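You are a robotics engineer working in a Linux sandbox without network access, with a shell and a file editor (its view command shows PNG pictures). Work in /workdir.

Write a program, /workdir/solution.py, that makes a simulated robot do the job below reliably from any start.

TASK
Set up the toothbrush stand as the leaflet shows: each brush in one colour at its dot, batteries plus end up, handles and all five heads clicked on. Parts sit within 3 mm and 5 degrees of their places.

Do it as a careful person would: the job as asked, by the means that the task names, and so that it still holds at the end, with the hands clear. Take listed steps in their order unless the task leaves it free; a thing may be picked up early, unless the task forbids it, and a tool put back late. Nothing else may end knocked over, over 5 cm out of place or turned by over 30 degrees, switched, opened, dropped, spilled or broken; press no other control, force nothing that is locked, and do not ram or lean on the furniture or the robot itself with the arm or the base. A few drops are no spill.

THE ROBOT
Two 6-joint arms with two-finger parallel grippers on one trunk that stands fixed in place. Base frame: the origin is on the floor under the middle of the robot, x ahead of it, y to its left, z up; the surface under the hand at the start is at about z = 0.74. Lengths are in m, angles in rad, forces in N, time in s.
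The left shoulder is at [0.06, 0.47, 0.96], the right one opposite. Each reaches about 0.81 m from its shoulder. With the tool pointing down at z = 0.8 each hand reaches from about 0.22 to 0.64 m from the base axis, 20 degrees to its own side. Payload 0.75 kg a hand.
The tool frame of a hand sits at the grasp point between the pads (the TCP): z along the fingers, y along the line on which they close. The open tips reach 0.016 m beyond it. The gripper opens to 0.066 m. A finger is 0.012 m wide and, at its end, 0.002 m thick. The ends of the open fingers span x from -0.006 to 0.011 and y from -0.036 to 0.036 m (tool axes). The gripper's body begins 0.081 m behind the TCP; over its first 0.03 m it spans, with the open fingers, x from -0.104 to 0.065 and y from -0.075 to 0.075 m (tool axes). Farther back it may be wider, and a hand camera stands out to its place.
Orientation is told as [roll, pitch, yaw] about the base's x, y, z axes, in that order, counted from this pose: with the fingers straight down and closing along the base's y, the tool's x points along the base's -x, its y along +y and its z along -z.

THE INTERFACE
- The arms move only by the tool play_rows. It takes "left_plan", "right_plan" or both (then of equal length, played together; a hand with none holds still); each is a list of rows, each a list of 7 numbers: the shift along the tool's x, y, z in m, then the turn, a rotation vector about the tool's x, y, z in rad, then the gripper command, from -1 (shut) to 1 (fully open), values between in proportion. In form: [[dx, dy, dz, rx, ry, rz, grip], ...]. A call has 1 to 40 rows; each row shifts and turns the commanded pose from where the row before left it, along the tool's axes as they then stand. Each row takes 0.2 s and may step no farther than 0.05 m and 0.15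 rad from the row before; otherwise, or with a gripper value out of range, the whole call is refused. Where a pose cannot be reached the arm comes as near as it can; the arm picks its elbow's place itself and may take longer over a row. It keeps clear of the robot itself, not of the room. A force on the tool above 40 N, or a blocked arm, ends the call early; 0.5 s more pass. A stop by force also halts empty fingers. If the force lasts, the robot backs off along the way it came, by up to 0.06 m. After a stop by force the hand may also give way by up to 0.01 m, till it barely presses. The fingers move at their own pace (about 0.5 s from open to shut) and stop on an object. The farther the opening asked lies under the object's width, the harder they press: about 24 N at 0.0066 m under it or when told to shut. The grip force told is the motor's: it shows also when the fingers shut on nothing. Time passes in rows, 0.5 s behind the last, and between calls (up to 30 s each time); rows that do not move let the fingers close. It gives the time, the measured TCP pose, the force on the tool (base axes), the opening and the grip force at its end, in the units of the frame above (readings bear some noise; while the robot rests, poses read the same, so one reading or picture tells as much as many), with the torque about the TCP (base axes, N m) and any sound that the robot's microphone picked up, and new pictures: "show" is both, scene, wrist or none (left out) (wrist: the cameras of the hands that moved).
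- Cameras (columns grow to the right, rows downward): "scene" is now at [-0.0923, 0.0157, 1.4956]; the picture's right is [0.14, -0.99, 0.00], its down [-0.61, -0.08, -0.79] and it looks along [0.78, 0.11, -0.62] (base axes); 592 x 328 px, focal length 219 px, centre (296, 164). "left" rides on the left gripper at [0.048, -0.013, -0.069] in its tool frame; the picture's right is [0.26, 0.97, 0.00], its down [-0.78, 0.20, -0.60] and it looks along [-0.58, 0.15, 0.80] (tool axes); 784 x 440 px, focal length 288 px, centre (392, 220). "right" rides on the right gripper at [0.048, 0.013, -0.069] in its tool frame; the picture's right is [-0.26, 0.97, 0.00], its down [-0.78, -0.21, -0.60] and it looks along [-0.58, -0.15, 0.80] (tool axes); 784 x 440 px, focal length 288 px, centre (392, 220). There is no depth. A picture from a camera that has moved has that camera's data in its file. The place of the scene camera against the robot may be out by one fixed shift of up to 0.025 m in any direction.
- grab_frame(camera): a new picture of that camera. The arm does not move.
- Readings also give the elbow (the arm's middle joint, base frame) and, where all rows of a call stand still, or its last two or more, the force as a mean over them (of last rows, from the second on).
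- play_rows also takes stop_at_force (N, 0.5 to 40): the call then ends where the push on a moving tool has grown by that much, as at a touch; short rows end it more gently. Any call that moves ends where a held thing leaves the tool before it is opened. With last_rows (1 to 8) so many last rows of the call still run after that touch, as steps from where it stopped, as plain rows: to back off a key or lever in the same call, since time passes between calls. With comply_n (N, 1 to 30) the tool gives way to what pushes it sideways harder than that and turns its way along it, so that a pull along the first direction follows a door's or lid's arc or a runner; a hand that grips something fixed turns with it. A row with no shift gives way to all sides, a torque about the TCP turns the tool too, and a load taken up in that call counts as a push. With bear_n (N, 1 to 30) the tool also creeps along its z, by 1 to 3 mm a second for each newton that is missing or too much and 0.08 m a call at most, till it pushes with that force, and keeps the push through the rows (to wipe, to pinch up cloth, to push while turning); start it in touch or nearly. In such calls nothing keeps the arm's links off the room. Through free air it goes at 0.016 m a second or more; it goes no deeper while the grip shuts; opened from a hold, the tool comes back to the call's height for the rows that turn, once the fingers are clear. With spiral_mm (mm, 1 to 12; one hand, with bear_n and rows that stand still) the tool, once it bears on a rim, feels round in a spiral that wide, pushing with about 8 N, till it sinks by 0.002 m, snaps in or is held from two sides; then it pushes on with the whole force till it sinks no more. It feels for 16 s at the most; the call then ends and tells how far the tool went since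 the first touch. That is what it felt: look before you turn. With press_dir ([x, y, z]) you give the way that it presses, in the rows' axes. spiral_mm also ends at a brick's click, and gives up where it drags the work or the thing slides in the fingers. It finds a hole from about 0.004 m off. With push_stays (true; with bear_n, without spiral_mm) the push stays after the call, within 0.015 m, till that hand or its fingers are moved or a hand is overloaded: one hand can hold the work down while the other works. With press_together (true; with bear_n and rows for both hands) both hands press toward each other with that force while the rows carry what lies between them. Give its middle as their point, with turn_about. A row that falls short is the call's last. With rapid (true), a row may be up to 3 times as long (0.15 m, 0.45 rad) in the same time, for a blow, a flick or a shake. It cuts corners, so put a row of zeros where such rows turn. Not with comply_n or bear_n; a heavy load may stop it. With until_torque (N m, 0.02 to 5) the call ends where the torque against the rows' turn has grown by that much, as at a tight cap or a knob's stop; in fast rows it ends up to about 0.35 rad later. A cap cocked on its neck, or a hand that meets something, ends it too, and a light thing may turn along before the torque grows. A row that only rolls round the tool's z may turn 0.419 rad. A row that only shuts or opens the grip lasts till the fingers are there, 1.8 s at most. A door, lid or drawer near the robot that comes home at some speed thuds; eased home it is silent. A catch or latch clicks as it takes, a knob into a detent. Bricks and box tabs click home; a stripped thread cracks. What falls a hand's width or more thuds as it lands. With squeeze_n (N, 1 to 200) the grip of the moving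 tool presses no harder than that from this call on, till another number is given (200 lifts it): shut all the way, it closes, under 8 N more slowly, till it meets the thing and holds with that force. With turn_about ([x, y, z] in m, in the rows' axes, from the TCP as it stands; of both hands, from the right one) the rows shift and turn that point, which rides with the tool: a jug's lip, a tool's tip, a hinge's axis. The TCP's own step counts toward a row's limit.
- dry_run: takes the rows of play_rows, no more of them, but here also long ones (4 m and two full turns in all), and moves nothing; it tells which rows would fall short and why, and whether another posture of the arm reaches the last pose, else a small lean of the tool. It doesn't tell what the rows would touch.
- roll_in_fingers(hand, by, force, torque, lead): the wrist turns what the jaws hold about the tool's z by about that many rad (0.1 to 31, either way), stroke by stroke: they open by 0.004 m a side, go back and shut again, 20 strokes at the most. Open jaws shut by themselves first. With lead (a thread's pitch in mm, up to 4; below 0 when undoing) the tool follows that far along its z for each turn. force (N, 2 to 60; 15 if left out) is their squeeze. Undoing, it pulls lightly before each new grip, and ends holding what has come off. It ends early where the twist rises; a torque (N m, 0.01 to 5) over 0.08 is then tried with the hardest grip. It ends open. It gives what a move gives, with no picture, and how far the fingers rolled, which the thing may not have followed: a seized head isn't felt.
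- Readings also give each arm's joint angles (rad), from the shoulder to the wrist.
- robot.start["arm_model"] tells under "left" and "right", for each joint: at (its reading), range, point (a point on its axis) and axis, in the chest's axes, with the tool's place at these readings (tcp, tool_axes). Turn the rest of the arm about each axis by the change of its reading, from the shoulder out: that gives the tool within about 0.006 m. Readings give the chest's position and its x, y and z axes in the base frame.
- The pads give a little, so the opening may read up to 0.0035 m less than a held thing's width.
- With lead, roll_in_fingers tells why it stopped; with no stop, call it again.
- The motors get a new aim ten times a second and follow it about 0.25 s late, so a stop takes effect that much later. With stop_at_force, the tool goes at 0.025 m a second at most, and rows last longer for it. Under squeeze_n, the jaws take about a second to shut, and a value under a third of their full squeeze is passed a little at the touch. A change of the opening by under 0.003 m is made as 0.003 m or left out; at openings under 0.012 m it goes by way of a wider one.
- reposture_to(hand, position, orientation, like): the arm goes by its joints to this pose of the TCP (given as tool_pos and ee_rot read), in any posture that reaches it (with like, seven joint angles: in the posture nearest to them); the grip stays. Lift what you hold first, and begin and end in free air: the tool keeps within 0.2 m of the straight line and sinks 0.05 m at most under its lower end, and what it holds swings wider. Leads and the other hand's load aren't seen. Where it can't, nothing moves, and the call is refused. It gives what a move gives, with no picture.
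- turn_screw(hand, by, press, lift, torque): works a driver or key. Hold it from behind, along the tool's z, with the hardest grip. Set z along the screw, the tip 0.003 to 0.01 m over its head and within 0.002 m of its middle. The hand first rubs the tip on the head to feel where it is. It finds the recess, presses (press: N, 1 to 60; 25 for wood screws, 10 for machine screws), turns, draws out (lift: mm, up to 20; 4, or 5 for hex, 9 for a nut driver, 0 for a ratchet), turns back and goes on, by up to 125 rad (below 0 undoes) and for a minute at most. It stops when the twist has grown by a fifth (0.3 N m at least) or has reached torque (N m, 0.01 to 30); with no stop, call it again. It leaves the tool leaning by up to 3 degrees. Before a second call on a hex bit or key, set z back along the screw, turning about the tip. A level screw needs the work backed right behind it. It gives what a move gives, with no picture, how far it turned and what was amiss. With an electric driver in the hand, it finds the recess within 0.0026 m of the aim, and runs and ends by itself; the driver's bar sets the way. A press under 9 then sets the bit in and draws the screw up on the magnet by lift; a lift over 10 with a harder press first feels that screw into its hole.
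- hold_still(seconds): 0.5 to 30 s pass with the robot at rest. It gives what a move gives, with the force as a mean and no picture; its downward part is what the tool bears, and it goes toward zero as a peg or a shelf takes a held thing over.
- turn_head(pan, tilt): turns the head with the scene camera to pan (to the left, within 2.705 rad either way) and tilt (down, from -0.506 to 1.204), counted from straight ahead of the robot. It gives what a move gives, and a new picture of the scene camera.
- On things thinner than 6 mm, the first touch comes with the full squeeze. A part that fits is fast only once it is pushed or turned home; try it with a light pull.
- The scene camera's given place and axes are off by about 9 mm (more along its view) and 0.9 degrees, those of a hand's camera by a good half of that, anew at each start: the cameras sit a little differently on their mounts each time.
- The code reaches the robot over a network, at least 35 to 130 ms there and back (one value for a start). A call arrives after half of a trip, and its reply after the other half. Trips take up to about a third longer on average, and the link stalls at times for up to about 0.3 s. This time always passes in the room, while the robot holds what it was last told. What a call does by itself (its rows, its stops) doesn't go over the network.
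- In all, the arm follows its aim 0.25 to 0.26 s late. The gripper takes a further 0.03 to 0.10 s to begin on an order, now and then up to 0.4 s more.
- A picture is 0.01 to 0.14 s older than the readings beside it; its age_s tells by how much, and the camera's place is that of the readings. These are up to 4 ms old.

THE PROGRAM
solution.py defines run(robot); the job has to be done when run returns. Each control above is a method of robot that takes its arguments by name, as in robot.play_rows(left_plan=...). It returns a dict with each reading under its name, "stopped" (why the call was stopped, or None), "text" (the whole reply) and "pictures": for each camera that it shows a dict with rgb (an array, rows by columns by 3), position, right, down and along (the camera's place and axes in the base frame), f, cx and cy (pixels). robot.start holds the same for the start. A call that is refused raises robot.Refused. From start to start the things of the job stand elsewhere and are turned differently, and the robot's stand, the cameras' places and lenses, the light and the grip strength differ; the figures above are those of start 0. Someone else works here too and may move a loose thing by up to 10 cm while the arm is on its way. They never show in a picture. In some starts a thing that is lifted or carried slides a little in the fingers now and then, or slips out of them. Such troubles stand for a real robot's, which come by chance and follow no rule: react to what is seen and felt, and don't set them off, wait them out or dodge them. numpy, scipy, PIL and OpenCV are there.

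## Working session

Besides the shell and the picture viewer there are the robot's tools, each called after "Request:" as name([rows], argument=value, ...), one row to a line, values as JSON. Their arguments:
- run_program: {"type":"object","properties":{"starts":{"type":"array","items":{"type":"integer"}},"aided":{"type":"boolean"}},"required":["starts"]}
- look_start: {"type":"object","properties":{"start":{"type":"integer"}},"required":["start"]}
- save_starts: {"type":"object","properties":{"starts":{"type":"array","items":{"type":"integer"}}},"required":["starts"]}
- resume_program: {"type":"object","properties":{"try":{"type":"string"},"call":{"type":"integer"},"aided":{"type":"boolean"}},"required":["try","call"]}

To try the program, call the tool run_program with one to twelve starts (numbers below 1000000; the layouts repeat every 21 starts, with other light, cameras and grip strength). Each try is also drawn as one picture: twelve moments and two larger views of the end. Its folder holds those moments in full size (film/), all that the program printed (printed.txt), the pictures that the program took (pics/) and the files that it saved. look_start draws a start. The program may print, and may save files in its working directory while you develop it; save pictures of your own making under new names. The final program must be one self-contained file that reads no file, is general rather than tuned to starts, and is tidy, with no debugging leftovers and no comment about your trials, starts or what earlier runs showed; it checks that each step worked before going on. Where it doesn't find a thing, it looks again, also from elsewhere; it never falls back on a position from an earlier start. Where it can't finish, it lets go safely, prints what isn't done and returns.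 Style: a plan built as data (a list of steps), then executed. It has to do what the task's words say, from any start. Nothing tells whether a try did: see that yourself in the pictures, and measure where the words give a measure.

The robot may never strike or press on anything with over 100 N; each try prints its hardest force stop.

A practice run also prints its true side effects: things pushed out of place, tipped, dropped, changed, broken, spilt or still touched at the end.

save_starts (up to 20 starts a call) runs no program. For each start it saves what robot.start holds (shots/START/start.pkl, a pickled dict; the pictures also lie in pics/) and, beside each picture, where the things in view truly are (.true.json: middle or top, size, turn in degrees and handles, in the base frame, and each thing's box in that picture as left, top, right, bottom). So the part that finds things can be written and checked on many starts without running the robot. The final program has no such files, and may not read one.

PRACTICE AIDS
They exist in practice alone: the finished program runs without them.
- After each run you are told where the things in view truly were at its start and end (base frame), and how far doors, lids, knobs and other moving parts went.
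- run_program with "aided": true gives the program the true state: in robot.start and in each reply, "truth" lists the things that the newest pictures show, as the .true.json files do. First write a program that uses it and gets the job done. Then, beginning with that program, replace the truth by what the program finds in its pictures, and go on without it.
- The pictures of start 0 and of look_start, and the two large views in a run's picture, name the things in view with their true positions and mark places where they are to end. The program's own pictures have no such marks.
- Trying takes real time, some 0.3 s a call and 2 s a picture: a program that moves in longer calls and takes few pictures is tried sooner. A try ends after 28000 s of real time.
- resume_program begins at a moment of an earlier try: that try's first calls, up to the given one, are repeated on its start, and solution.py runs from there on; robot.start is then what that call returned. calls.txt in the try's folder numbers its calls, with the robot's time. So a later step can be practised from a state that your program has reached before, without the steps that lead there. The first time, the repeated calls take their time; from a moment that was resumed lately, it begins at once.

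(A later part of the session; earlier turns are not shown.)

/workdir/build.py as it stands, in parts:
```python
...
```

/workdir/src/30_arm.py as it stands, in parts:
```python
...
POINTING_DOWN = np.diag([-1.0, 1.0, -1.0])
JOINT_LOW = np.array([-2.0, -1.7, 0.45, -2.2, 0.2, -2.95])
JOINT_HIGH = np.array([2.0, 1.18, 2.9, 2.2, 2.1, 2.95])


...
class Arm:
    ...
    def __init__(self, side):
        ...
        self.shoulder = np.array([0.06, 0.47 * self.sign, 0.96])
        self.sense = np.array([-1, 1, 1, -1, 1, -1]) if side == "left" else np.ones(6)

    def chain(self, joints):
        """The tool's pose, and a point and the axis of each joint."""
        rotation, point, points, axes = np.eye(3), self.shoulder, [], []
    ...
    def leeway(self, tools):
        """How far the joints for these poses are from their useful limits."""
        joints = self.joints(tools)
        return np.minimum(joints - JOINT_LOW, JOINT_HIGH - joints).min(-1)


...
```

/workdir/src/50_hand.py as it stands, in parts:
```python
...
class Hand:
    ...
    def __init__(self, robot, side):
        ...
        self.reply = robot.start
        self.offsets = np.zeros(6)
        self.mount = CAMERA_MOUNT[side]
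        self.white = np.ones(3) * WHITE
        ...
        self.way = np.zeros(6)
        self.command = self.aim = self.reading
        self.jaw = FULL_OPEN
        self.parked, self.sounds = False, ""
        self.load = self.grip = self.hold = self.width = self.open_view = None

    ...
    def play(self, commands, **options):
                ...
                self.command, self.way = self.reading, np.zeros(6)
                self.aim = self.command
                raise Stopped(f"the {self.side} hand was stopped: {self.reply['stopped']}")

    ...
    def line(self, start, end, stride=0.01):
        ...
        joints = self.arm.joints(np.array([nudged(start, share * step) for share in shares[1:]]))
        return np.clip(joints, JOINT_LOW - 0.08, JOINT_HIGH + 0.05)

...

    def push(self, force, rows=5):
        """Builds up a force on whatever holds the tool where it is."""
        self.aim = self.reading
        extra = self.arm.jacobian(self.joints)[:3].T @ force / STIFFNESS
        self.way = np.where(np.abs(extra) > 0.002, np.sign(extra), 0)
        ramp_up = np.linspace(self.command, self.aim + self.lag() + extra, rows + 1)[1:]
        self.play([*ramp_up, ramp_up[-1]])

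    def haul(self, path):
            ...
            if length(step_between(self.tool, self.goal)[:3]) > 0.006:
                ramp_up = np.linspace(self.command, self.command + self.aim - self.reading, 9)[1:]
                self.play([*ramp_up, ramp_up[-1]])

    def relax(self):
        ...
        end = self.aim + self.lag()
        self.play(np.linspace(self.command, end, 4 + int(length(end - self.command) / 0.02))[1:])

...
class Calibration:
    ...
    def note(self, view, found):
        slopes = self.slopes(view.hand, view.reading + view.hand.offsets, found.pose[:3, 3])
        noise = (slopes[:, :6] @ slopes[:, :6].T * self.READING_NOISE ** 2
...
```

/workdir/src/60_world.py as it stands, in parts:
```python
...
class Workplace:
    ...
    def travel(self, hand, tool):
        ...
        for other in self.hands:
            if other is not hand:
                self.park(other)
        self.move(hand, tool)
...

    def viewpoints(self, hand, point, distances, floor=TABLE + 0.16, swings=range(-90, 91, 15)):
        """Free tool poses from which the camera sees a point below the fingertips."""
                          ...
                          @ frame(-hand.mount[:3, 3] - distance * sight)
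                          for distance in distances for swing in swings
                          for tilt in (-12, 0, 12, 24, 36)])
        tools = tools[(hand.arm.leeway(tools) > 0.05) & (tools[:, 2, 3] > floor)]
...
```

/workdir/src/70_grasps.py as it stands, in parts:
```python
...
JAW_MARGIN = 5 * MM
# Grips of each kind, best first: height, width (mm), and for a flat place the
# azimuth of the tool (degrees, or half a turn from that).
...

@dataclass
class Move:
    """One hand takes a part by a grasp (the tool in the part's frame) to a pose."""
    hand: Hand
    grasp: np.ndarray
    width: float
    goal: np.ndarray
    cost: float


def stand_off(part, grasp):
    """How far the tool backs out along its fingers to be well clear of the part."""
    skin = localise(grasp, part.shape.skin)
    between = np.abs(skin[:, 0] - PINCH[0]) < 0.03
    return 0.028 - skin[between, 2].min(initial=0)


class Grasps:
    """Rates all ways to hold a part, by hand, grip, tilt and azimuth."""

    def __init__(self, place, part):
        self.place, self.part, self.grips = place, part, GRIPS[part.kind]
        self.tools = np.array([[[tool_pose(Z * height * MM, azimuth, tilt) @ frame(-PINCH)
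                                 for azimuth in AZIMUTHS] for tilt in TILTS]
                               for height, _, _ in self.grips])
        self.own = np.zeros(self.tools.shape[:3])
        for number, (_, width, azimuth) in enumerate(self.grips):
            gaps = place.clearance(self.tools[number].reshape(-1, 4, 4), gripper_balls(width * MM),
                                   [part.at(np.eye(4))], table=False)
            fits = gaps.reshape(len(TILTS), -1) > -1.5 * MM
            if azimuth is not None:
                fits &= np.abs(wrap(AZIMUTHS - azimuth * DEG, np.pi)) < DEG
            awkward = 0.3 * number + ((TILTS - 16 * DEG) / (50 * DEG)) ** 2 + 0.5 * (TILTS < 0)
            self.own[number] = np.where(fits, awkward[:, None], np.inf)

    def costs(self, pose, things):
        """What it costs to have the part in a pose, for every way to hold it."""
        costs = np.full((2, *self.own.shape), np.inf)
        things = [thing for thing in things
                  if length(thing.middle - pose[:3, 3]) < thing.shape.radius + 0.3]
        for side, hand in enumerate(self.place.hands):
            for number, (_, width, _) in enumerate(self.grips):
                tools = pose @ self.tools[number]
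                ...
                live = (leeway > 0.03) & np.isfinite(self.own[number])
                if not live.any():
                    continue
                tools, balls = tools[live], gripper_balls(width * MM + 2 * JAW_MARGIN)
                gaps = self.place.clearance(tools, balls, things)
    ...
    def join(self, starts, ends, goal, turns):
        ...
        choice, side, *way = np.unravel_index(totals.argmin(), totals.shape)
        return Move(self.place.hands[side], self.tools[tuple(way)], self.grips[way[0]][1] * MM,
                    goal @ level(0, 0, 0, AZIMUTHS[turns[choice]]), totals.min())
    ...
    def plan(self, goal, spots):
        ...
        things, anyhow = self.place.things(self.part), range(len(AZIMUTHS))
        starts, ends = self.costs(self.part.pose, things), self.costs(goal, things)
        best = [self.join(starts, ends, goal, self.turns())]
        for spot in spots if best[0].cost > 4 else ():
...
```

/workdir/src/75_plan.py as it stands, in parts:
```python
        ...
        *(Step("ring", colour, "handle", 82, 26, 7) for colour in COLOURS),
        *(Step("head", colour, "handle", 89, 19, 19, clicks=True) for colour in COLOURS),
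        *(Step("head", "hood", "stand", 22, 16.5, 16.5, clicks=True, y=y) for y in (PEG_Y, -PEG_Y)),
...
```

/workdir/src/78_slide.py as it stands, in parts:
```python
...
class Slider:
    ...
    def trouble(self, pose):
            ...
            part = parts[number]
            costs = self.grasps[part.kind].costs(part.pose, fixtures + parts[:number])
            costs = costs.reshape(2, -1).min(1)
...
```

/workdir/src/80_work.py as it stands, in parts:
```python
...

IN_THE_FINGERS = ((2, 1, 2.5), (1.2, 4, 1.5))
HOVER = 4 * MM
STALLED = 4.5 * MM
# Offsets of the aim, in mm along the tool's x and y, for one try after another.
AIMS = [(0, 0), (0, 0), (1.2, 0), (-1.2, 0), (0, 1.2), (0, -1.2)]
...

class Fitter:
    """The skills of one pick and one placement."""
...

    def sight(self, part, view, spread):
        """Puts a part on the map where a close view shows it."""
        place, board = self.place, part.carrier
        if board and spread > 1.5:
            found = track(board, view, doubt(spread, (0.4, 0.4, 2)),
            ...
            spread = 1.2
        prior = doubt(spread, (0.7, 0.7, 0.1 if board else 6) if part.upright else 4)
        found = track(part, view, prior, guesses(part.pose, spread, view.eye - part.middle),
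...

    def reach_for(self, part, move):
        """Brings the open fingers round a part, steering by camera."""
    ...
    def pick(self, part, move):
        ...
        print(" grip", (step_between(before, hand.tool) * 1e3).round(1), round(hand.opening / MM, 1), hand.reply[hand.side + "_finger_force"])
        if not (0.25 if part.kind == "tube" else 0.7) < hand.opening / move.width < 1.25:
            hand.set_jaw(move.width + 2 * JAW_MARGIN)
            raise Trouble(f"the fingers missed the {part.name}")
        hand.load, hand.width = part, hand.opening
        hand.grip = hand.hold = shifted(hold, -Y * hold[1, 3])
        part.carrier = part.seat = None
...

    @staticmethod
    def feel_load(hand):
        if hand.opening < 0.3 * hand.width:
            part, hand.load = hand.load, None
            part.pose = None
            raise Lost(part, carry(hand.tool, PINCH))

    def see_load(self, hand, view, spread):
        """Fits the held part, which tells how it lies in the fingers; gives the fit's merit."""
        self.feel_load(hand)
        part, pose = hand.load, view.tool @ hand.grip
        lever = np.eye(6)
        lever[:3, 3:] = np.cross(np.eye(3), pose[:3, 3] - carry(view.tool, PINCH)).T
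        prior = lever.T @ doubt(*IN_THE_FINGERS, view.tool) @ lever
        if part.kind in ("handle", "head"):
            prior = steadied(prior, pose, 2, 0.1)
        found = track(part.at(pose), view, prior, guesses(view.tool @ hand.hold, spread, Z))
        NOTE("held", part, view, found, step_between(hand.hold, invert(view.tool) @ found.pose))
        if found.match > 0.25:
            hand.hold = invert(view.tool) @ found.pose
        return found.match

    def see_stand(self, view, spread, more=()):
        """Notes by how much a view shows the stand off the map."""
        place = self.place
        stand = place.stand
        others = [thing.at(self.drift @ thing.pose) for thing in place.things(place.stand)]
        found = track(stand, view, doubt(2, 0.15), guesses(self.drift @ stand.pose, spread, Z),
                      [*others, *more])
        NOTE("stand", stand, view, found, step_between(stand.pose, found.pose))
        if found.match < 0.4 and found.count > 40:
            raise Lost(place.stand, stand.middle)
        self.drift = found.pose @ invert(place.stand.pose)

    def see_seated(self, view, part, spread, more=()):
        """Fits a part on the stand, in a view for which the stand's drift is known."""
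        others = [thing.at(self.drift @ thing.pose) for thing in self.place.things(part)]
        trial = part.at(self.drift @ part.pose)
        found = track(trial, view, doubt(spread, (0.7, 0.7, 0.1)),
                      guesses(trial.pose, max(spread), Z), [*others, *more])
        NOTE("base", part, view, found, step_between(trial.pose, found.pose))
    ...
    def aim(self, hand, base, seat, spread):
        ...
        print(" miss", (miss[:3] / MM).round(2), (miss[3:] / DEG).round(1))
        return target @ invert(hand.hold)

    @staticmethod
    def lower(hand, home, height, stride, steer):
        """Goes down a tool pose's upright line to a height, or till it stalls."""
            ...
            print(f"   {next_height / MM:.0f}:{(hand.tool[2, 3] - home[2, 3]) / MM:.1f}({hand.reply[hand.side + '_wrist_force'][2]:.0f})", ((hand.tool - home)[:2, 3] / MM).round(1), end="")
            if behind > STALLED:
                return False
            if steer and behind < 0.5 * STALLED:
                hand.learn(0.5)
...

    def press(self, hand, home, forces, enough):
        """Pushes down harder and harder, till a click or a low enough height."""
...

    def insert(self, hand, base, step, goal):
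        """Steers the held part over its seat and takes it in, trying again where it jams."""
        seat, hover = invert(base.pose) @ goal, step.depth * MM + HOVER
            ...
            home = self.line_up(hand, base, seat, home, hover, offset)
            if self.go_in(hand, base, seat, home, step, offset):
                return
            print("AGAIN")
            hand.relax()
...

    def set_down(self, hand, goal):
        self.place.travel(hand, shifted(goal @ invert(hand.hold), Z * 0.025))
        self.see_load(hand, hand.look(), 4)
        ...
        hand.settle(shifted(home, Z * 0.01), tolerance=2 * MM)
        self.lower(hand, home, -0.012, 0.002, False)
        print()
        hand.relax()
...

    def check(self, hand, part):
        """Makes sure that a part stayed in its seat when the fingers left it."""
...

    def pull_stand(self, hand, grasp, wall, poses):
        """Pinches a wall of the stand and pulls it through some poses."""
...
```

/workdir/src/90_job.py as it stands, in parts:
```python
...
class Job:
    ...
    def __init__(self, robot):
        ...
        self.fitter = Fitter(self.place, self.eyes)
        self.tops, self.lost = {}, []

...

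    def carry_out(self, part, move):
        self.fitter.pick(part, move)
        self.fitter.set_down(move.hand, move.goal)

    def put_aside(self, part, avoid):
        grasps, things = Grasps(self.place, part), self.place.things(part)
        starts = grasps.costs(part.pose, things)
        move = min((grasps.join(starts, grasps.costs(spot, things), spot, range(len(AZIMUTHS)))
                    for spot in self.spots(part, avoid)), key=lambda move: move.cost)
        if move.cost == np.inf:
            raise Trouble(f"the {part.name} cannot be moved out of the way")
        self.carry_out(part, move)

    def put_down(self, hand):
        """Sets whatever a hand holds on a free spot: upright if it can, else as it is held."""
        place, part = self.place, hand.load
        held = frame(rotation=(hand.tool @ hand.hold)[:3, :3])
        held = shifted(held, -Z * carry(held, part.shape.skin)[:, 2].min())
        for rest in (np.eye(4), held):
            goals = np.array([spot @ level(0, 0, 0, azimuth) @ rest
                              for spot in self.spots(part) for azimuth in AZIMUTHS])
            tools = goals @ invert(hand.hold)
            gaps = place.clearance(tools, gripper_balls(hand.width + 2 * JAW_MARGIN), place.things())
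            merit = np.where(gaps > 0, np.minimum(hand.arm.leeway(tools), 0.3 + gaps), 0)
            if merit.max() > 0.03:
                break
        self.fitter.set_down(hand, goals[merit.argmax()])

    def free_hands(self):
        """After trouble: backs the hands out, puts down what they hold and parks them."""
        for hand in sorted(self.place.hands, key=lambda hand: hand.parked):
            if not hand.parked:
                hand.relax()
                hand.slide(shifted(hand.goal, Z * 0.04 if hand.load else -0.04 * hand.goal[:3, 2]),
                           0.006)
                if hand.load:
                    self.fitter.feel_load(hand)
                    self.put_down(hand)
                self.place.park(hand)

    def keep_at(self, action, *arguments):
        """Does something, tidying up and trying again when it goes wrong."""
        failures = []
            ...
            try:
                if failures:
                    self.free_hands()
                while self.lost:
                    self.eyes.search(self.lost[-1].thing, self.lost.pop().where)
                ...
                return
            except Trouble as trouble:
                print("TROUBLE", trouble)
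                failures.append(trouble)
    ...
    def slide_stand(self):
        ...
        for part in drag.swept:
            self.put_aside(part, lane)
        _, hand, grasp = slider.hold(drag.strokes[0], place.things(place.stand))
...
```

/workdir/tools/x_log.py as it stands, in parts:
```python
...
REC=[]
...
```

```bash
cd /workdir; cat > /tmp/e1.py <<'E'
import re
def sub(f,a,b,n=1):
    s=open('/workdir/src/'+f).read();assert s.count(a)>=1,(f,a);assert n==0 or s.count(a)==n,(f,a,s.count(a));open('/workdir/src/'+f,'w').write(s.replace(a,b))
E
cat > /tmp/e2.py <<'E'
exec(open('/tmp/e1.py').read())
# limits and offsets
sub('30_arm.py','''JOINT_LOW = np.array([-2.0, -1.7, 0.45, -2.2, 0.2, -2.95])
JOINT_HIGH = np.array([2.0, 1.18, 2.9, 2.2, 2.1, 2.95])
''','''JOINT_RANGE = np.array([[-2.1, -1.78, 0.37, -2.3, 0.12, -3.03], [2.1, 1.215, 2.98, 2.3, 2.18, 3.03]])
JOINT_RESERVE = np.array([0.08, -0.02, 0.08, 0.08, 0.08, 0.08])
''')
sub('30_arm.py','''else np.ones(6)

''','''else np.ones(6)
        self.offsets = np.zeros(6)

''')
sub('30_arm.py','''        joints = self.joints(tools)
        return np.minimum(joints - JOINT_LOW, JOINT_HIGH - joints).min(-1)''','''        joints, (low, high) = self.joints(tools) - self.offsets, JOINT_RANGE
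        return (np.minimum(joints - low, high - joints) - JOINT_RESERVE).min(-1)''')
sub('50_hand.py','        self.offsets = np.zeros(6)\n','')
sub('50_hand.py','self.offsets','self.arm.offsets',0)
sub('50_hand.py','hand.offsets','hand.arm.offsets',0)
sub('50_hand.py','np.clip(joints, JOINT_LOW - 0.08, JOINT_HIGH + 0.05)','np.clip(joints, *(JOINT_RANGE + self.arm.offsets))')
sub('50_hand.py','''        self.parked, self.sounds = False, ""''','''        self.parked, self.astray, self.sounds = False, False, ""''')
sub('50_hand.py','''                self.aim = self.command
''','''                self.aim, self.astray = self.command, True
''')
sub('50_hand.py','''        self.command = self.aim
        like''','''        self.command, self.astray = self.aim, False
        like''')
sub('50_hand.py','''    def push(self, force, rows=5):
        """Builds up a force on whatever holds the tool where it is."""
        self.aim = self.reading
        extra = self.arm.jacobian(self.joints)[:3].T @ force / STIFFNESS
        self.way = np.where(np.abs(extra) > 0.002, np.sign(extra), 0)
        ramp_up = np.linspace(self.command, self.aim + self.lag() + extra, rows + 1)[1:]
        self.play([*ramp_up, ramp_up[-1]])
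''','''    def ease(self, command, rows):
        """Changes the command evenly over some rows, and waits for the arm."""
        self.play([*np.linspace(self.command, command, rows + 1)[1:], command])

    def push(self, tool, force):
        """Heads for a pose near by, with a force on top of the arm's own pull."""
        self.commands(self.line(self.goal, tool), SLOW)
        extra = self.arm.jacobian(self.joints)[:3].T @ force / STIFFNESS
        self.way = np.where(np.abs(extra) > 0.015, np.sign(extra), self.way)
        self.ease(self.aim + self.lag() + extra, 3)
''')
sub('50_hand.py','''                ramp_up = np.linspace(self.command, self.command + self.aim - self.reading, 9)[1:]
                self.play([*ramp_up, ramp_up[-1]])''','''                self.ease(self.command + 0.7 * (self.aim - self.reading), 8)''')
sub('50_hand.py','''        self.play(np.linspace(self.command, end, 4 + int(length(end - self.command) / 0.02))[1:])''','''        self.ease(end, 2 + int(length(end - self.command) / 0.02))''')
sub('60_world.py','''            if other is not hand:
                self.park(other)''','''            if other is not hand or (hand.astray and not hand.load):
                self.park(other)''')
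sub('60_world.py','''floor=TABLE + 0.16, swings=range(-90, 91, 15)):''','''floor=TABLE + 0.16, swings=range(-90, 91, 15),
                   tilts=range(-12, 37, 12)):''')
sub('60_world.py','''                          for distance in distances for swing in swings
                          for tilt in (-12, 0, 12, 24, 36)])''','''                          for distance in distances for swing in swings for tilt in tilts])''')
sub('75_plan.py','"handle", 89, 19, 19','"handle", 90, 18, 18')
# grips
s=open('/workdir/src/70_grasps.py').read()
a=s.index('# Grips of each kind');b=s.index('RELAY =')
s=s[:a]+'''

@dataclass
class Grip:
    """Where to pinch a part, in mm and degrees.

    A flat place takes the tool at an azimuth, or half a turn from that.  A grip that
    is askew by up to some angle, and short of the part's axis, only serves to fetch it.
    """
    height: float
    width: float
    azimuth: float = None
    askew: float = 0
    short: float = 0


# The grips of each kind, best first.
GRIPS = {"case": [Grip(30, 26)],
         "battery": [Grip(47, 14.3), Grip(30, 14.3)],
         "handle": [Grip(68, 24)],
         "ring": [Grip(7.7, 21.6)],
         "head": [Grip(24, 12.1), Grip(36, 10.2), Grip(48, 8.2)],
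         "hood": [Grip(70, 40, 90), Grip(74, 56, 90, askew=30, short=12)],
         "tube": [Grip(98, 8.2, 0), Grip(32, 28)],
         "cup": [Grip(64, 55.9), Grip(74, 56.8)]}
'''+s[b:]
open('/workdir/src/70_grasps.py','w').write(s)
sub('70_grasps.py','''    width: float
    goal''','''    grip: Grip
    goal''')
sub('70_grasps.py','''    cost: float

''','''    cost: float

    @property
    def width(self):
        return self.grip.width * MM

''')
sub('70_grasps.py','''        self.tools = np.array([[[tool_pose(Z * height * MM, azimuth, tilt) @ frame(-PINCH)
                                 for azimuth in AZIMUTHS] for tilt in TILTS]
                               for height, _, _ in self.grips])
        self.own = np.zeros(self.tools.shape[:3])
        for number, (_, width, azimuth) in enumerate(self.grips):
            gaps = place.clearance(self.tools[number].reshape(-1, 4, 4), gripper_balls(width * MM),
                                   [part.at(np.eye(4))], table=False)
            fits = gaps.reshape(len(TILTS), -1) > -1.5 * MM
            if azimuth is not None:
                fits &= np.abs(wrap(AZIMUTHS - azimuth * DEG, np.pi)) < DEG
            awkward = 0.3 * number + ((TILTS - 16 * DEG) / (50 * DEG)) ** 2 + 0.5 * (TILTS < 0)
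            self.own[number] = np.where(fits, awkward[:, None], np.inf)
''','''        self.tools = np.array([[[
            level(0, 0, 0, azimuth) @ tool_pose((-grip.short * MM, 0, grip.height * MM), 0, tilt)
            @ frame(-PINCH) for azimuth in AZIMUTHS] for tilt in TILTS] for grip in self.grips])
        self.own = np.zeros(self.tools.shape[:3])
        for number, grip in enumerate(self.grips):
            gaps = place.clearance(self.tools[number].reshape(-1, 4, 4),
                                   gripper_balls(grip.width * MM), [part.at(np.eye(4))], table=False)
            fits = gaps.reshape(len(TILTS), -1) > -1.5 * MM
            awkward = 0.3 * number + ((TILTS - 16 * DEG) / (50 * DEG)) ** 2 + 0.5 * (TILTS < 0)
            self.own[number] = awkward[:, None]
            if grip.azimuth is not None:
                skew = np.abs(wrap(AZIMUTHS / DEG - grip.azimuth, 180))
                fits &= skew < grip.askew + 1
                self.own[number] += skew / 30
            if part.kind == "head":
                self.own[number] += 0.5 * ramp(-np.sin(AZIMUTHS), 0.6, 0.9)
            self.own[number][~fits] = np.inf
''')
sub('70_grasps.py','''    def costs(self, pose, things):
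        """What it costs to have the part in a pose, for every way to hold it."""''','''    def costs(self, pose, things, exact=False):
        """What it costs to have the part in a pose, for every way to hold it."""''')
sub('70_grasps.py','for number, (_, width, _) in enumerate(self.grips):','for number, grip in enumerate(self.grips):')
sub('70_grasps.py','''                if not live.any():
                    continue
                tools, balls = tools[live], gripper_balls(width * MM + 2 * JAW_MARGIN)''','''                if not live.any() or (exact and grip.askew):
                    continue
                tools, balls = tools[live], gripper_balls(grip.width * MM + 2 * JAW_MARGIN)''')
sub('70_grasps.py','self.grips[way[0]][1] * MM,','self.grips[way[0]],')
sub('70_grasps.py','self.costs(goal, things)\n','self.costs(goal, things, True)\n')
sub('78_slide.py','fixtures + parts[:number])','fixtures + parts[:number], True)')
E
python /tmp/e2.py; sed -i 's/h\.offsets=/h.arm.offsets=/' tools/dbg.py; python build.py
cat > tools/t18.py <<'E'
from dbg import *
import sys
for s in map(int,sys.argv[1:]):
    w=world(s);t0=time.time();job=Job(Stub(s));job.place=job.eyes.place=w
    job.eyes.table_top=np.array([[.2,-.7],[.9,-.7],[.9,.8],[.2,.8]],np.float32)
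    for p in w.parts:
        if p.pose is None:
            b=w.peg_board if p.kind=='ring' else None
            if b:p.pose=b.pose@RING_POSTS[COLOURS[::-1].index(p.colour)]
    w.leaflet.pose=level(.78,w.stand.pose[1,3]*.5,TABLE,-np.pi/2)
    d=Slider(w).plan();out=[f"{s} yaw {yaw_of(w.stand.pose)/DEG:.0f} drag{len(d.strokes)} to {d.end/[1,1,DEG]} swept {[t.name for t in d.swept]} {time.time()-t0:.0f}s"]
    def carry_out(part,move):part.pose=move.goal;out.append('aside '+part.name+' '+describe(move))
    job.carry_out=carry_out
    try:
        for p in d.swept:job.put_aside(p,[w.stand.at(q) for _,P in d.strokes for q in P])
    except Trouble as t:out.append(str(t))
    w.stand.pose=levels(d.end);line=[]
    for st,fin in zip(PLAN,finished(w.stand)):
        P=[p for p in w.parts if p.kind==st.kind and not p.seated and (p.colour not in COLOURS or p.colour==st.socket) and p.pose is not None]
        if not P:line.append(st.kind+':unknown');continue
        try:
            while True:
                part,m=job.choose(P,fin.pose)
                if part in P:break
                carry_out(part,m[0])
        except Trouble as t:line.append(st.kind+' FAIL '+str(t));part=P[0];m=[]
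        if len(m)>1 or (m and m[0].cost>2.5):line.append(f"{st.kind}/{st.socket}:"+'+'.join(describe(x) for x in m))
        part.pose,part.carrier=fin.pose,w.stand
    print(*out,'\n    ',*line,f'{time.time()-t0:.0f}s',flush=True)
E
```

```text
2278 lines
```

```bash
cd /workdir; cat > /tmp/e2.py <<'E'
exec(open('/tmp/e1.py').read())
def cut(f,a,b,new):
    s=open('/workdir/src/'+f).read();i=s.index(a);j=s.index(b,i) if b else len(s);open('/workdir/src/'+f,'w').write(s[:i]+new+s[j:])
W='80_work.py'
sub(W,'''IN_THE_FINGERS = ((2, 1, 2.5), (1.2, 4, 1.5))
HOVER = 4 * MM
''','''HOVER = 4 * MM
LEAD = 2.5 * MM
''')
sub(W,'''class Fitter:''','''def swung(pose, point, rotation):
    """The pose turned about a point, by a rotation vector."""
    return frame(point, turn(rotation)) @ shifted(pose, -point)


def in_the_fingers(part, tool, looseness=1):
    """The prior for a part that is pinched, and so turns about the pinch."""
    lever = np.eye(6)
    lever[:3, 3:] = np.cross(np.eye(3), part.pose[:3, 3] - carry(tool, PINCH)).T
    tilts = (2.5, 4, 2.5) if part.kind == "head" else (1.2, 4, 1.5)
    prior = lever.T @ doubt((2, 1, 2.5), tilts, tool) @ lever / looseness ** 2
    return steadied(prior, part.pose, 2, 0.1) if part.kind == "handle" else prior


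def height_over(hand, home):
    return hand.tool[2, 3] - home[2, 3]


class Fitter:''')
sub(W,'''def sight(self, part, view, spread):
        """Puts a part on the map where a close view shows it."""
        place, board = self.place, part.carrier
''','''def sight(self, part, view, spread, facing=False):
        """Puts a part on the map where a close view shows it."""
        place, board = self.place, part.carrier
        twist = 0.1 if (board or part.kind == "handle") and not facing else 6
''')
sub(W,'(0.7, 0.7, 0.1 if board else 6)','(0.7, 0.7, twist)')
sub(W,'''    def reach_for(self''','''    def face(self, part):
        """Looks at a handle's button or a flat of the tube, to be sure how it is turned."""
        place, point, options = self.place, carry(part.pose, Z * 0.055), []
        for hand in place.hands:
            for tool in place.viewpoints(hand, point, (0.16, 0.19, 0.23), TABLE + 0.09,
                                         tilts=range(12, 49, 12)):
                eye = (tool @ hand.mount)[:3, 3]
                angle = angle_between(eye - point, -part.pose[:3, 1])
                angle = min(angle, np.pi - angle) if part.kind == "tube" else angle
                if angle < 65 * DEG and not hidden(point + AROUND, eye, place.things(part)).any():
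                    options.append((angle + 3 * length(eye - point) + 0.3 * hand.parked, hand, tool))
        if options:
            view = place.look_from(*min(options, key=lambda option: option[0])[1:])
            self.sight(part, view, 6, facing=True)
            if part.kind == "tube":
                self.eyes.read_tube(part, [view])
                print(" inks", part.inks)

    def reach_for(self''')
sub(W,'else 0.7) < hand.opening','else 0.6) < hand.opening')
sub(W,'''        hand.load, hand.width = part, hand.opening
''','''        hand.load, hand.width, hand.match = part, hand.opening, 0.55
        if move.grip.askew:
            skew = wrap(yaw_of(move.grasp) - np.pi / 2, np.pi)
            hold = swung(hold, PINCH, skew * hold[:3, 2])
''')
sub(W,'shifted(hold, -Y * hold[1, 3])','shifted(hold, -Y * carry(hold, Z * move.grip.height * MM)[1])')
cut(W,'    def see_load(','    def see_stand(','''    def see_load(self, hand, view, spread):
        """Fits the held part, which tells how it lies in the fingers; gives the fit's match."""
        self.feel_load(hand)
        part, pose = hand.load.at(view.tool @ hand.grip), view.tool @ hand.hold
        found = track(part, view, in_the_fingers(part, view.tool), guesses(pose, spread, Z))
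        NOTE("held", part, view, found, step_between(hand.hold, invert(view.tool) @ found.pose))
        if found.match < 0.8 * hand.match:
            axes = [view.tool[:3, 1], *[pose[:3, 2]] * (part.kind in ("hood", "head"))]
            slips = [swung(pose, carry(view.tool, PINCH), axis * angle * DEG)
                     for axis in axes for angle in (-24, -12, 12, 24)]
            slips += [shifted(pose, pose[:3, 2] * shift * MM) for shift in (-14, -7, 0, 7)]
            slipped = track(part, view, in_the_fingers(part, view.tool, 4),
                            [(slip, 10) for slip in slips])
            NOTE("slip", part, view, slipped, step_between(hand.hold, invert(view.tool) @ slipped.pose))
            if slipped.match > found.match + 0.08:
                found, hand.grip = slipped, invert(view.tool) @ slipped.pose
        if found.match > 0.25:
            hand.hold = invert(view.tool) @ found.pose
            hand.match = (hand.match + found.match) / 2
        return found.match

''')
sub('50_hand.py','self.width = self.open_view','self.width = self.match = self.open_view')
sub(W,'''        return target @ invert(hand.hold)
''','''        home = target @ invert(hand.hold)
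        if hand.arm.leeway(home) < -0.06:
            raise Trouble(f"the {held.name} has slid too far in the fingers")
        return home
''')
cut(W,'    def press(','    def insert(','''    @staticmethod
    def press(hand, home, floor, force, strongest):
        """Feeds the part down its line, harder whenever it sticks.

        Ends at a click, at the floor or past the strongest force; true in the first two cases.
        """
        while "snap" not in hand.sounds and (height := height_over(hand, home)) > floor:
            if force > strongest:
                return False
            try:
                hand.push(shifted(home, Z * (height - LEAD)), -Z * force)
            except Stopped as stop:
                print(stop)
                return "snap" in hand.sounds
            print(f"   {force}N:{height_over(hand, home) / MM:.1f}({hand.reply[hand.side + '_wrist_force'][2]:.0f})", ((hand.tool - home)[:2, 3] / MM).round(1), hand.sounds, end="")
            force += 4 * (height - height_over(hand, home) < MM)
        return True

    def enter(self, hand, base, seat, home, step, offset):
        """Takes the lined-up part a little way into its fit; gives its home, or None if it jams."""
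        depth, entry, inside = step.depth * MM, step.entry * MM, (step.entry - 3) * MM
        if depth > entry:
            if not self.lower(hand, shifted(home, offset), entry + HOVER,
                              max(0.005, (depth - entry) / 4), True):
                return None
            home = self.aim(hand, base, seat, 1.5)
        hand.sounds = ""
        self.lower(hand, shifted(home, offset), entry, 0.003, True)
        self.press(hand, shifted(home, offset), inside, 0, 8)
        print()
        home = self.aim(hand, base, seat, 1.5)
        if height_over(hand, home) < inside + MM:
            return home
        foot, target = ((tool @ hand.hold)[:2, 3] for tool in (hand.tool, home))
        if length(foot - target) < 1.5 * MM and self.press(hand, home, inside, 8, 16):
            return home
        return None

    def drive_home(self, hand, base, seat, home, step):
        """Pushes the part all the way into its seat; tells whether it got there."""
        for _ in range(3):
            if step.clicks:
                self.press(hand, home, -0.012, 4, 32)
            elif self.press(hand, home, 2 * MM, 0, 20):
                self.press(hand, home, -4 * MM, 4, 4)
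            print()
            hand.relax()
            home = self.aim(hand, base, seat, 2)
            if "snap" in hand.sounds if step.clicks else height_over(hand, home) < 2 * MM:
                return True
            print("NOT HOME")
        return False

''')
sub(W,'''            if self.go_in(hand, base, seat, home, step, offset):
                return
''','''            entered = self.enter(hand, base, seat, home, step, offset)
            if entered is not None:
                if self.drive_home(hand, base, seat, entered, step):
                    return True
                if step.clicks and height_over(hand, entered) < 4 * MM:
                    return False
''')
sub(W,'''        """Steers the held part over its seat and takes it in, trying again where it jams."""''','''        """Steers the held part into its seat, trying again where it jams.

        False if it is in, but would not click.
        """''')
cut(W,'    def set_down(','        self.place.travel(hand, shifted(goal @','''    def set_down(self, hand, goal):
''')
sub(W,'''        self.lower(hand, home, -0.012, 0.002, False)
''','''        self.lower(hand, home, 3 * MM, 0.003, True)
        hand.sounds = ""
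        self.press(hand, home, -0.012, 0, 4)
''')
sub(W,'def lower(hand, home, height, stride, steer):','def lower(hand, home, height, stride):')
sub(W,'if steer and behind','if behind')
s=open('/workdir/src/'+W).read();s=re.sub(r'(self\.lower\([^\n]*(?:\n[^\n]*)??), True\)',r'\1)',s);open('/workdir/src/'+W,'w').write(s)
cut(W,'    def check(','    def pull_stand(','''    def sits(self, part, view):
        """Tells whether a view shows a part in its seat."""
        self.see_stand(view, 2)
        found = self.see_seated(view, part, (2, 2, 2))
        miss = part.at(found.pose).middle - carry(self.drift, part.middle)
        return found.match > 0.35 and length(miss) < 3 * MM

    def check(self, hand, part):
        """Makes sure that a part stayed in its seat when the fingers left it."""
        if not self.sits(part, hand.look()):
            print("DOUBT")
            tools = self.place.viewpoints(hand, part.middle, (0.18, 0.22))
            if not any(self.sits(part, self.place.look_from(hand, tool))
                       for tool in tools[::len(tools) // 3 + 1]):
                raise Lost(part, part.middle)

''')
J='90_job.py'
sub(J,'self.tops, self.lost = {}, []','self.tops, self.lost, self.undone, self.strokes = {}, [], [], 0\n        self.faults = (Trouble, ValueError, robot.Refused)')
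cut(J,'    def carry_out(','    def put_down(','''    def carry_out(self, part, move):
        """Makes a move that ends on the table."""
        self.fitter.pick(part, move)
        turned = 0 if part.kind in ROUND or not move.grip.askew else yaw_of(move.grasp @ move.hand.hold)
        self.fitter.set_down(move.hand, move.goal @ level(0, 0, 0, turned))

    def way_aside(self, part, avoid):
        """The move that puts a part out of the way, clear of some places."""
        grasps, things = Grasps(self.place, part), self.place.things(part)
        starts = grasps.costs(part.pose, things)
        move = min((grasps.join(starts, grasps.costs(spot, things), spot, range(len(AZIMUTHS)))
                    for spot in self.spots(part, avoid)), key=lambda move: move.cost)
        if move.cost == np.inf:
            raise Trouble(f"the {part.name} cannot be moved out of the way")
        return move

    def in_the_way(self, part):
        """The loose parts that are worth moving to get at one."""
        grasps, things = Grasps(self.place, part), self.place.things(part)
        near = [other for other in things if other in self.place.parts and not other.seated
                and length(other.middle - part.middle) < 0.2]
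        return min((group for size in range(3) for group in itertools.combinations(near, size)),
                   key=lambda group: 2 * len(group) + grasps.costs(
                       part.pose, [thing for thing in things if thing not in group]).min())

    def choose(self, parts, goal):
        """The part to move next and its moves: one of these parts, or one in their way."""
        for relay in (False, True):
            plans = [(part, Grasps(self.place, part).plan(goal, self.spots(part) if relay else []))
                     for part in parts]
            part, moves = min(plans, key=lambda plan: sum(move.cost for move in plan[1]))
            if moves[0].cost < 4 and not relay:
                return part, moves
        if moves[0].cost > 4:
            for other in self.in_the_way(part):
                return other, [self.way_aside(other, [other.at(part.pose), other.at(other.pose)])]
        if sum(move.cost for move in moves) == np.inf:
            raise Trouble(f"no way to bring the {part.name} to its place")
        return part, moves

''')
sub(J,'self.put_aside(part, lane)','self.carry_out(part, self.way_aside(part, lane))')
sub(J,'''            except Trouble as trouble:
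                print("TROUBLE", trouble)''','''            except self.faults as trouble:
                print("TROUBLE", repr(trouble), len(self.place.robot.calls))''')
cut(J,'        plans = [(Grasps(place, part).plan(goal, []), part)',None,'''        parts = [part for part in parts if part.pose is not None]
        if step.kind in ("handle", "tube"):
            fitter.face(parts[0])
        part, moves = self.choose(parts, goal)
        print("STEP", step.kind, step.socket, part.name, [(m.hand.side, round(float(m.cost), 1), round(np.degrees(np.arccos(-m.grasp[2, 2]))), round(m.width / MM)) for m in moves], CLOCK())
        move = moves[0]
        if len(moves) > 1 or part not in parts:
            self.carry_out(part, move)
            return False
        fitter.pick(part, move)
        if not fitter.insert(move.hand, base, step, move.goal):
            self.undone.append(f"the {part.name} at the {step.socket} socket did not click")
        fitter.release(move.hand)
        part.pose, part.carrier, part.seat = goal, place.stand, invert(place.stand.pose) @ goal
        fitter.check(move.hand, part)
        self.tops[step.kind, step.socket] = part
        TRUTH(move.hand, part, place.stand)
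        return True

    def get_bearings(self):
        """Calibrates the arms and maps the table."""
        place = self.place
        for hand in place.hands:
            place.park(hand, directly=True)
        self.eyes.first_glance()
        print(self.eyes.survey(self.eyes.calibrate(), place.fixtures + place.parts), [p.name for p in place.parts if p.pose is None or not p.upright])

    def attempt(self, name, action, *arguments):
        """Keeps at something; notes it as not done if it fails for good."""
        try:
            self.keep_at(action, *arguments)
        except self.faults as trouble:
            self.undone.append(f"{name}: {trouble}")
            self.unfinished = True

    def run(self):
        self.get_bearings()
        self.attempt("sliding the stand", self.slide_stand)
        for step in PLAN:
            SAVE(self, step)
            self.attempt(f"{step.kind} at the {step.socket} socket", self.do, step)
        self.attempt("clearing the hands", self.free_hands)


def run(robot):
    job = Job(robot)
    try:
        job.run()
    except job.faults as trouble:
        job.undone.append(f"the rest of the job: {trouble}")
    for line in job.undone:
        print("Not done:", line)
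''')
sub(J,'''                self.place.park(hand)

''','''                self.place.park(hand)
        return True

''')
sub(J,'''            try:
                if failures:
                    self.free_hands()''','''            try:
                if failures or any(hand.load for hand in self.place.hands):
                    self.free_hands()''')
sub(J,'            self.unfinished = True\n','')
sub(J,'''        base = self.tops.get((step.base, step.socket), place.stand)
''','''        base = place.stand if step.base == "stand" else self.tops.get((step.base, step.socket))
        if base is None:
            raise Trouble(f"its {step.base} is not in place")
''')
E
python /tmp/e2.py; grep -n "self.lower" -A1 src/80_work.py; sed -i 's/job.put_aside(p,\(.*\))$/carry_out(p,job.way_aside(p,\1))/' tools/t18.py
cat >> tools/x_log.py <<'E'
def CLOCK():
    t=[c[2].get('t') for c in REC[0].calls[-5:] if c[2].get('t')]
    return f'call {len(REC[0].calls)} t{t[-1] if t else 0:.0f} cpu{_tm.process_time():.0f}'
def SAVE(job,step):
    print('MARK',PLAN.index(step),len(REC[0].calls))
E
cat > tools/x5.py <<'E'
_Job=Job
class Job(_Job):
    def run(s):
        try:super().run()
        finally:s.place.robot.save([(t.name,t.pose) for t in s.place.things()])
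_run=run
def run(robot):
    np.set_printoptions(precision=2,suppress=True,linewidth=190);_run(Recorder(robot));print('END',CLOCK())
E
python build.py tools/x_log.py tools/x5.py; cd tools; (python t18.py 1 7 9 16 17 > /tmp/o1.txt 2>&1 &) ; python t18.py 10 12 3 2 ; sleep 60; cat /tmp/o1.txt
```

```text
262:            if not self.lower(hand, shifted(home, offset), entry + HOVER,
263-                              max(0.005, (depth - entry) / 4)):
--
267:        self.lower(hand, shifted(home, offset), entry, 0.003)
268-        self.press(hand, shifted(home, offset), inside, 0, 8)
--
322:        self.lower(hand, home, 3 * MM, 0.003)
323-        hand.sounds = ""
--
363:        if self.lower(hand, tool, 0, 0.004):
364-            hand.set_jaw(0)
2448 lines
Traceback (most recent call last):
  File "/workdir/tools/t18.py", line 4, in <module>
    w=world(s);t0=time.time();job=Job(Stub(s));job.place=job.eyes.place=w
                                  ~~~^^^^^^^^^
  File "/workdir/tools/sol.py", line 2219, in __init__
    self.faults = (Trouble, ValueError, robot.Refused)
                                        ^^^^^^^^^^^^^
AttributeError: 'Stub' object has no attribute 'Refused'Traceback (most recent call last):
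  File "/workdir/tools/t18.py", line 4, in <module>
    w=world(s);t0=time.time();job=Job(Stub(s));job.place=job.eyes.place=w
                                  ~~~^^^^^^^^^
  File "/workdir/tools/sol.py", line 2219, in __init__
    self.faults = (Trouble, ValueError, robot.Refused)
                                        ^^^^^^^^^^^^^
AttributeError: 'Stub' object has no attribute 'Refused'
```

```bash
cd /workdir/tools; sed -i 's/^class Stub:/class Stub:\n    Refused=KeyError/; s/^class Replay:/class Replay:\n    Refused=KeyError/' dbg.py; time python t18.py 13; nohup python t18.py 1 7 9 16 17 10 12 3 2 0 4 5 6 8 11 14 15 18 19 > /tmp/o1.txt 2>&1 &
```

```text
13 yaw -4 drag1 to [ 0.42  0.05 -0.74] swept [] 53s 
     71s
real	1m11.539s
user	1m8.685s
sys	0m3.043s
```

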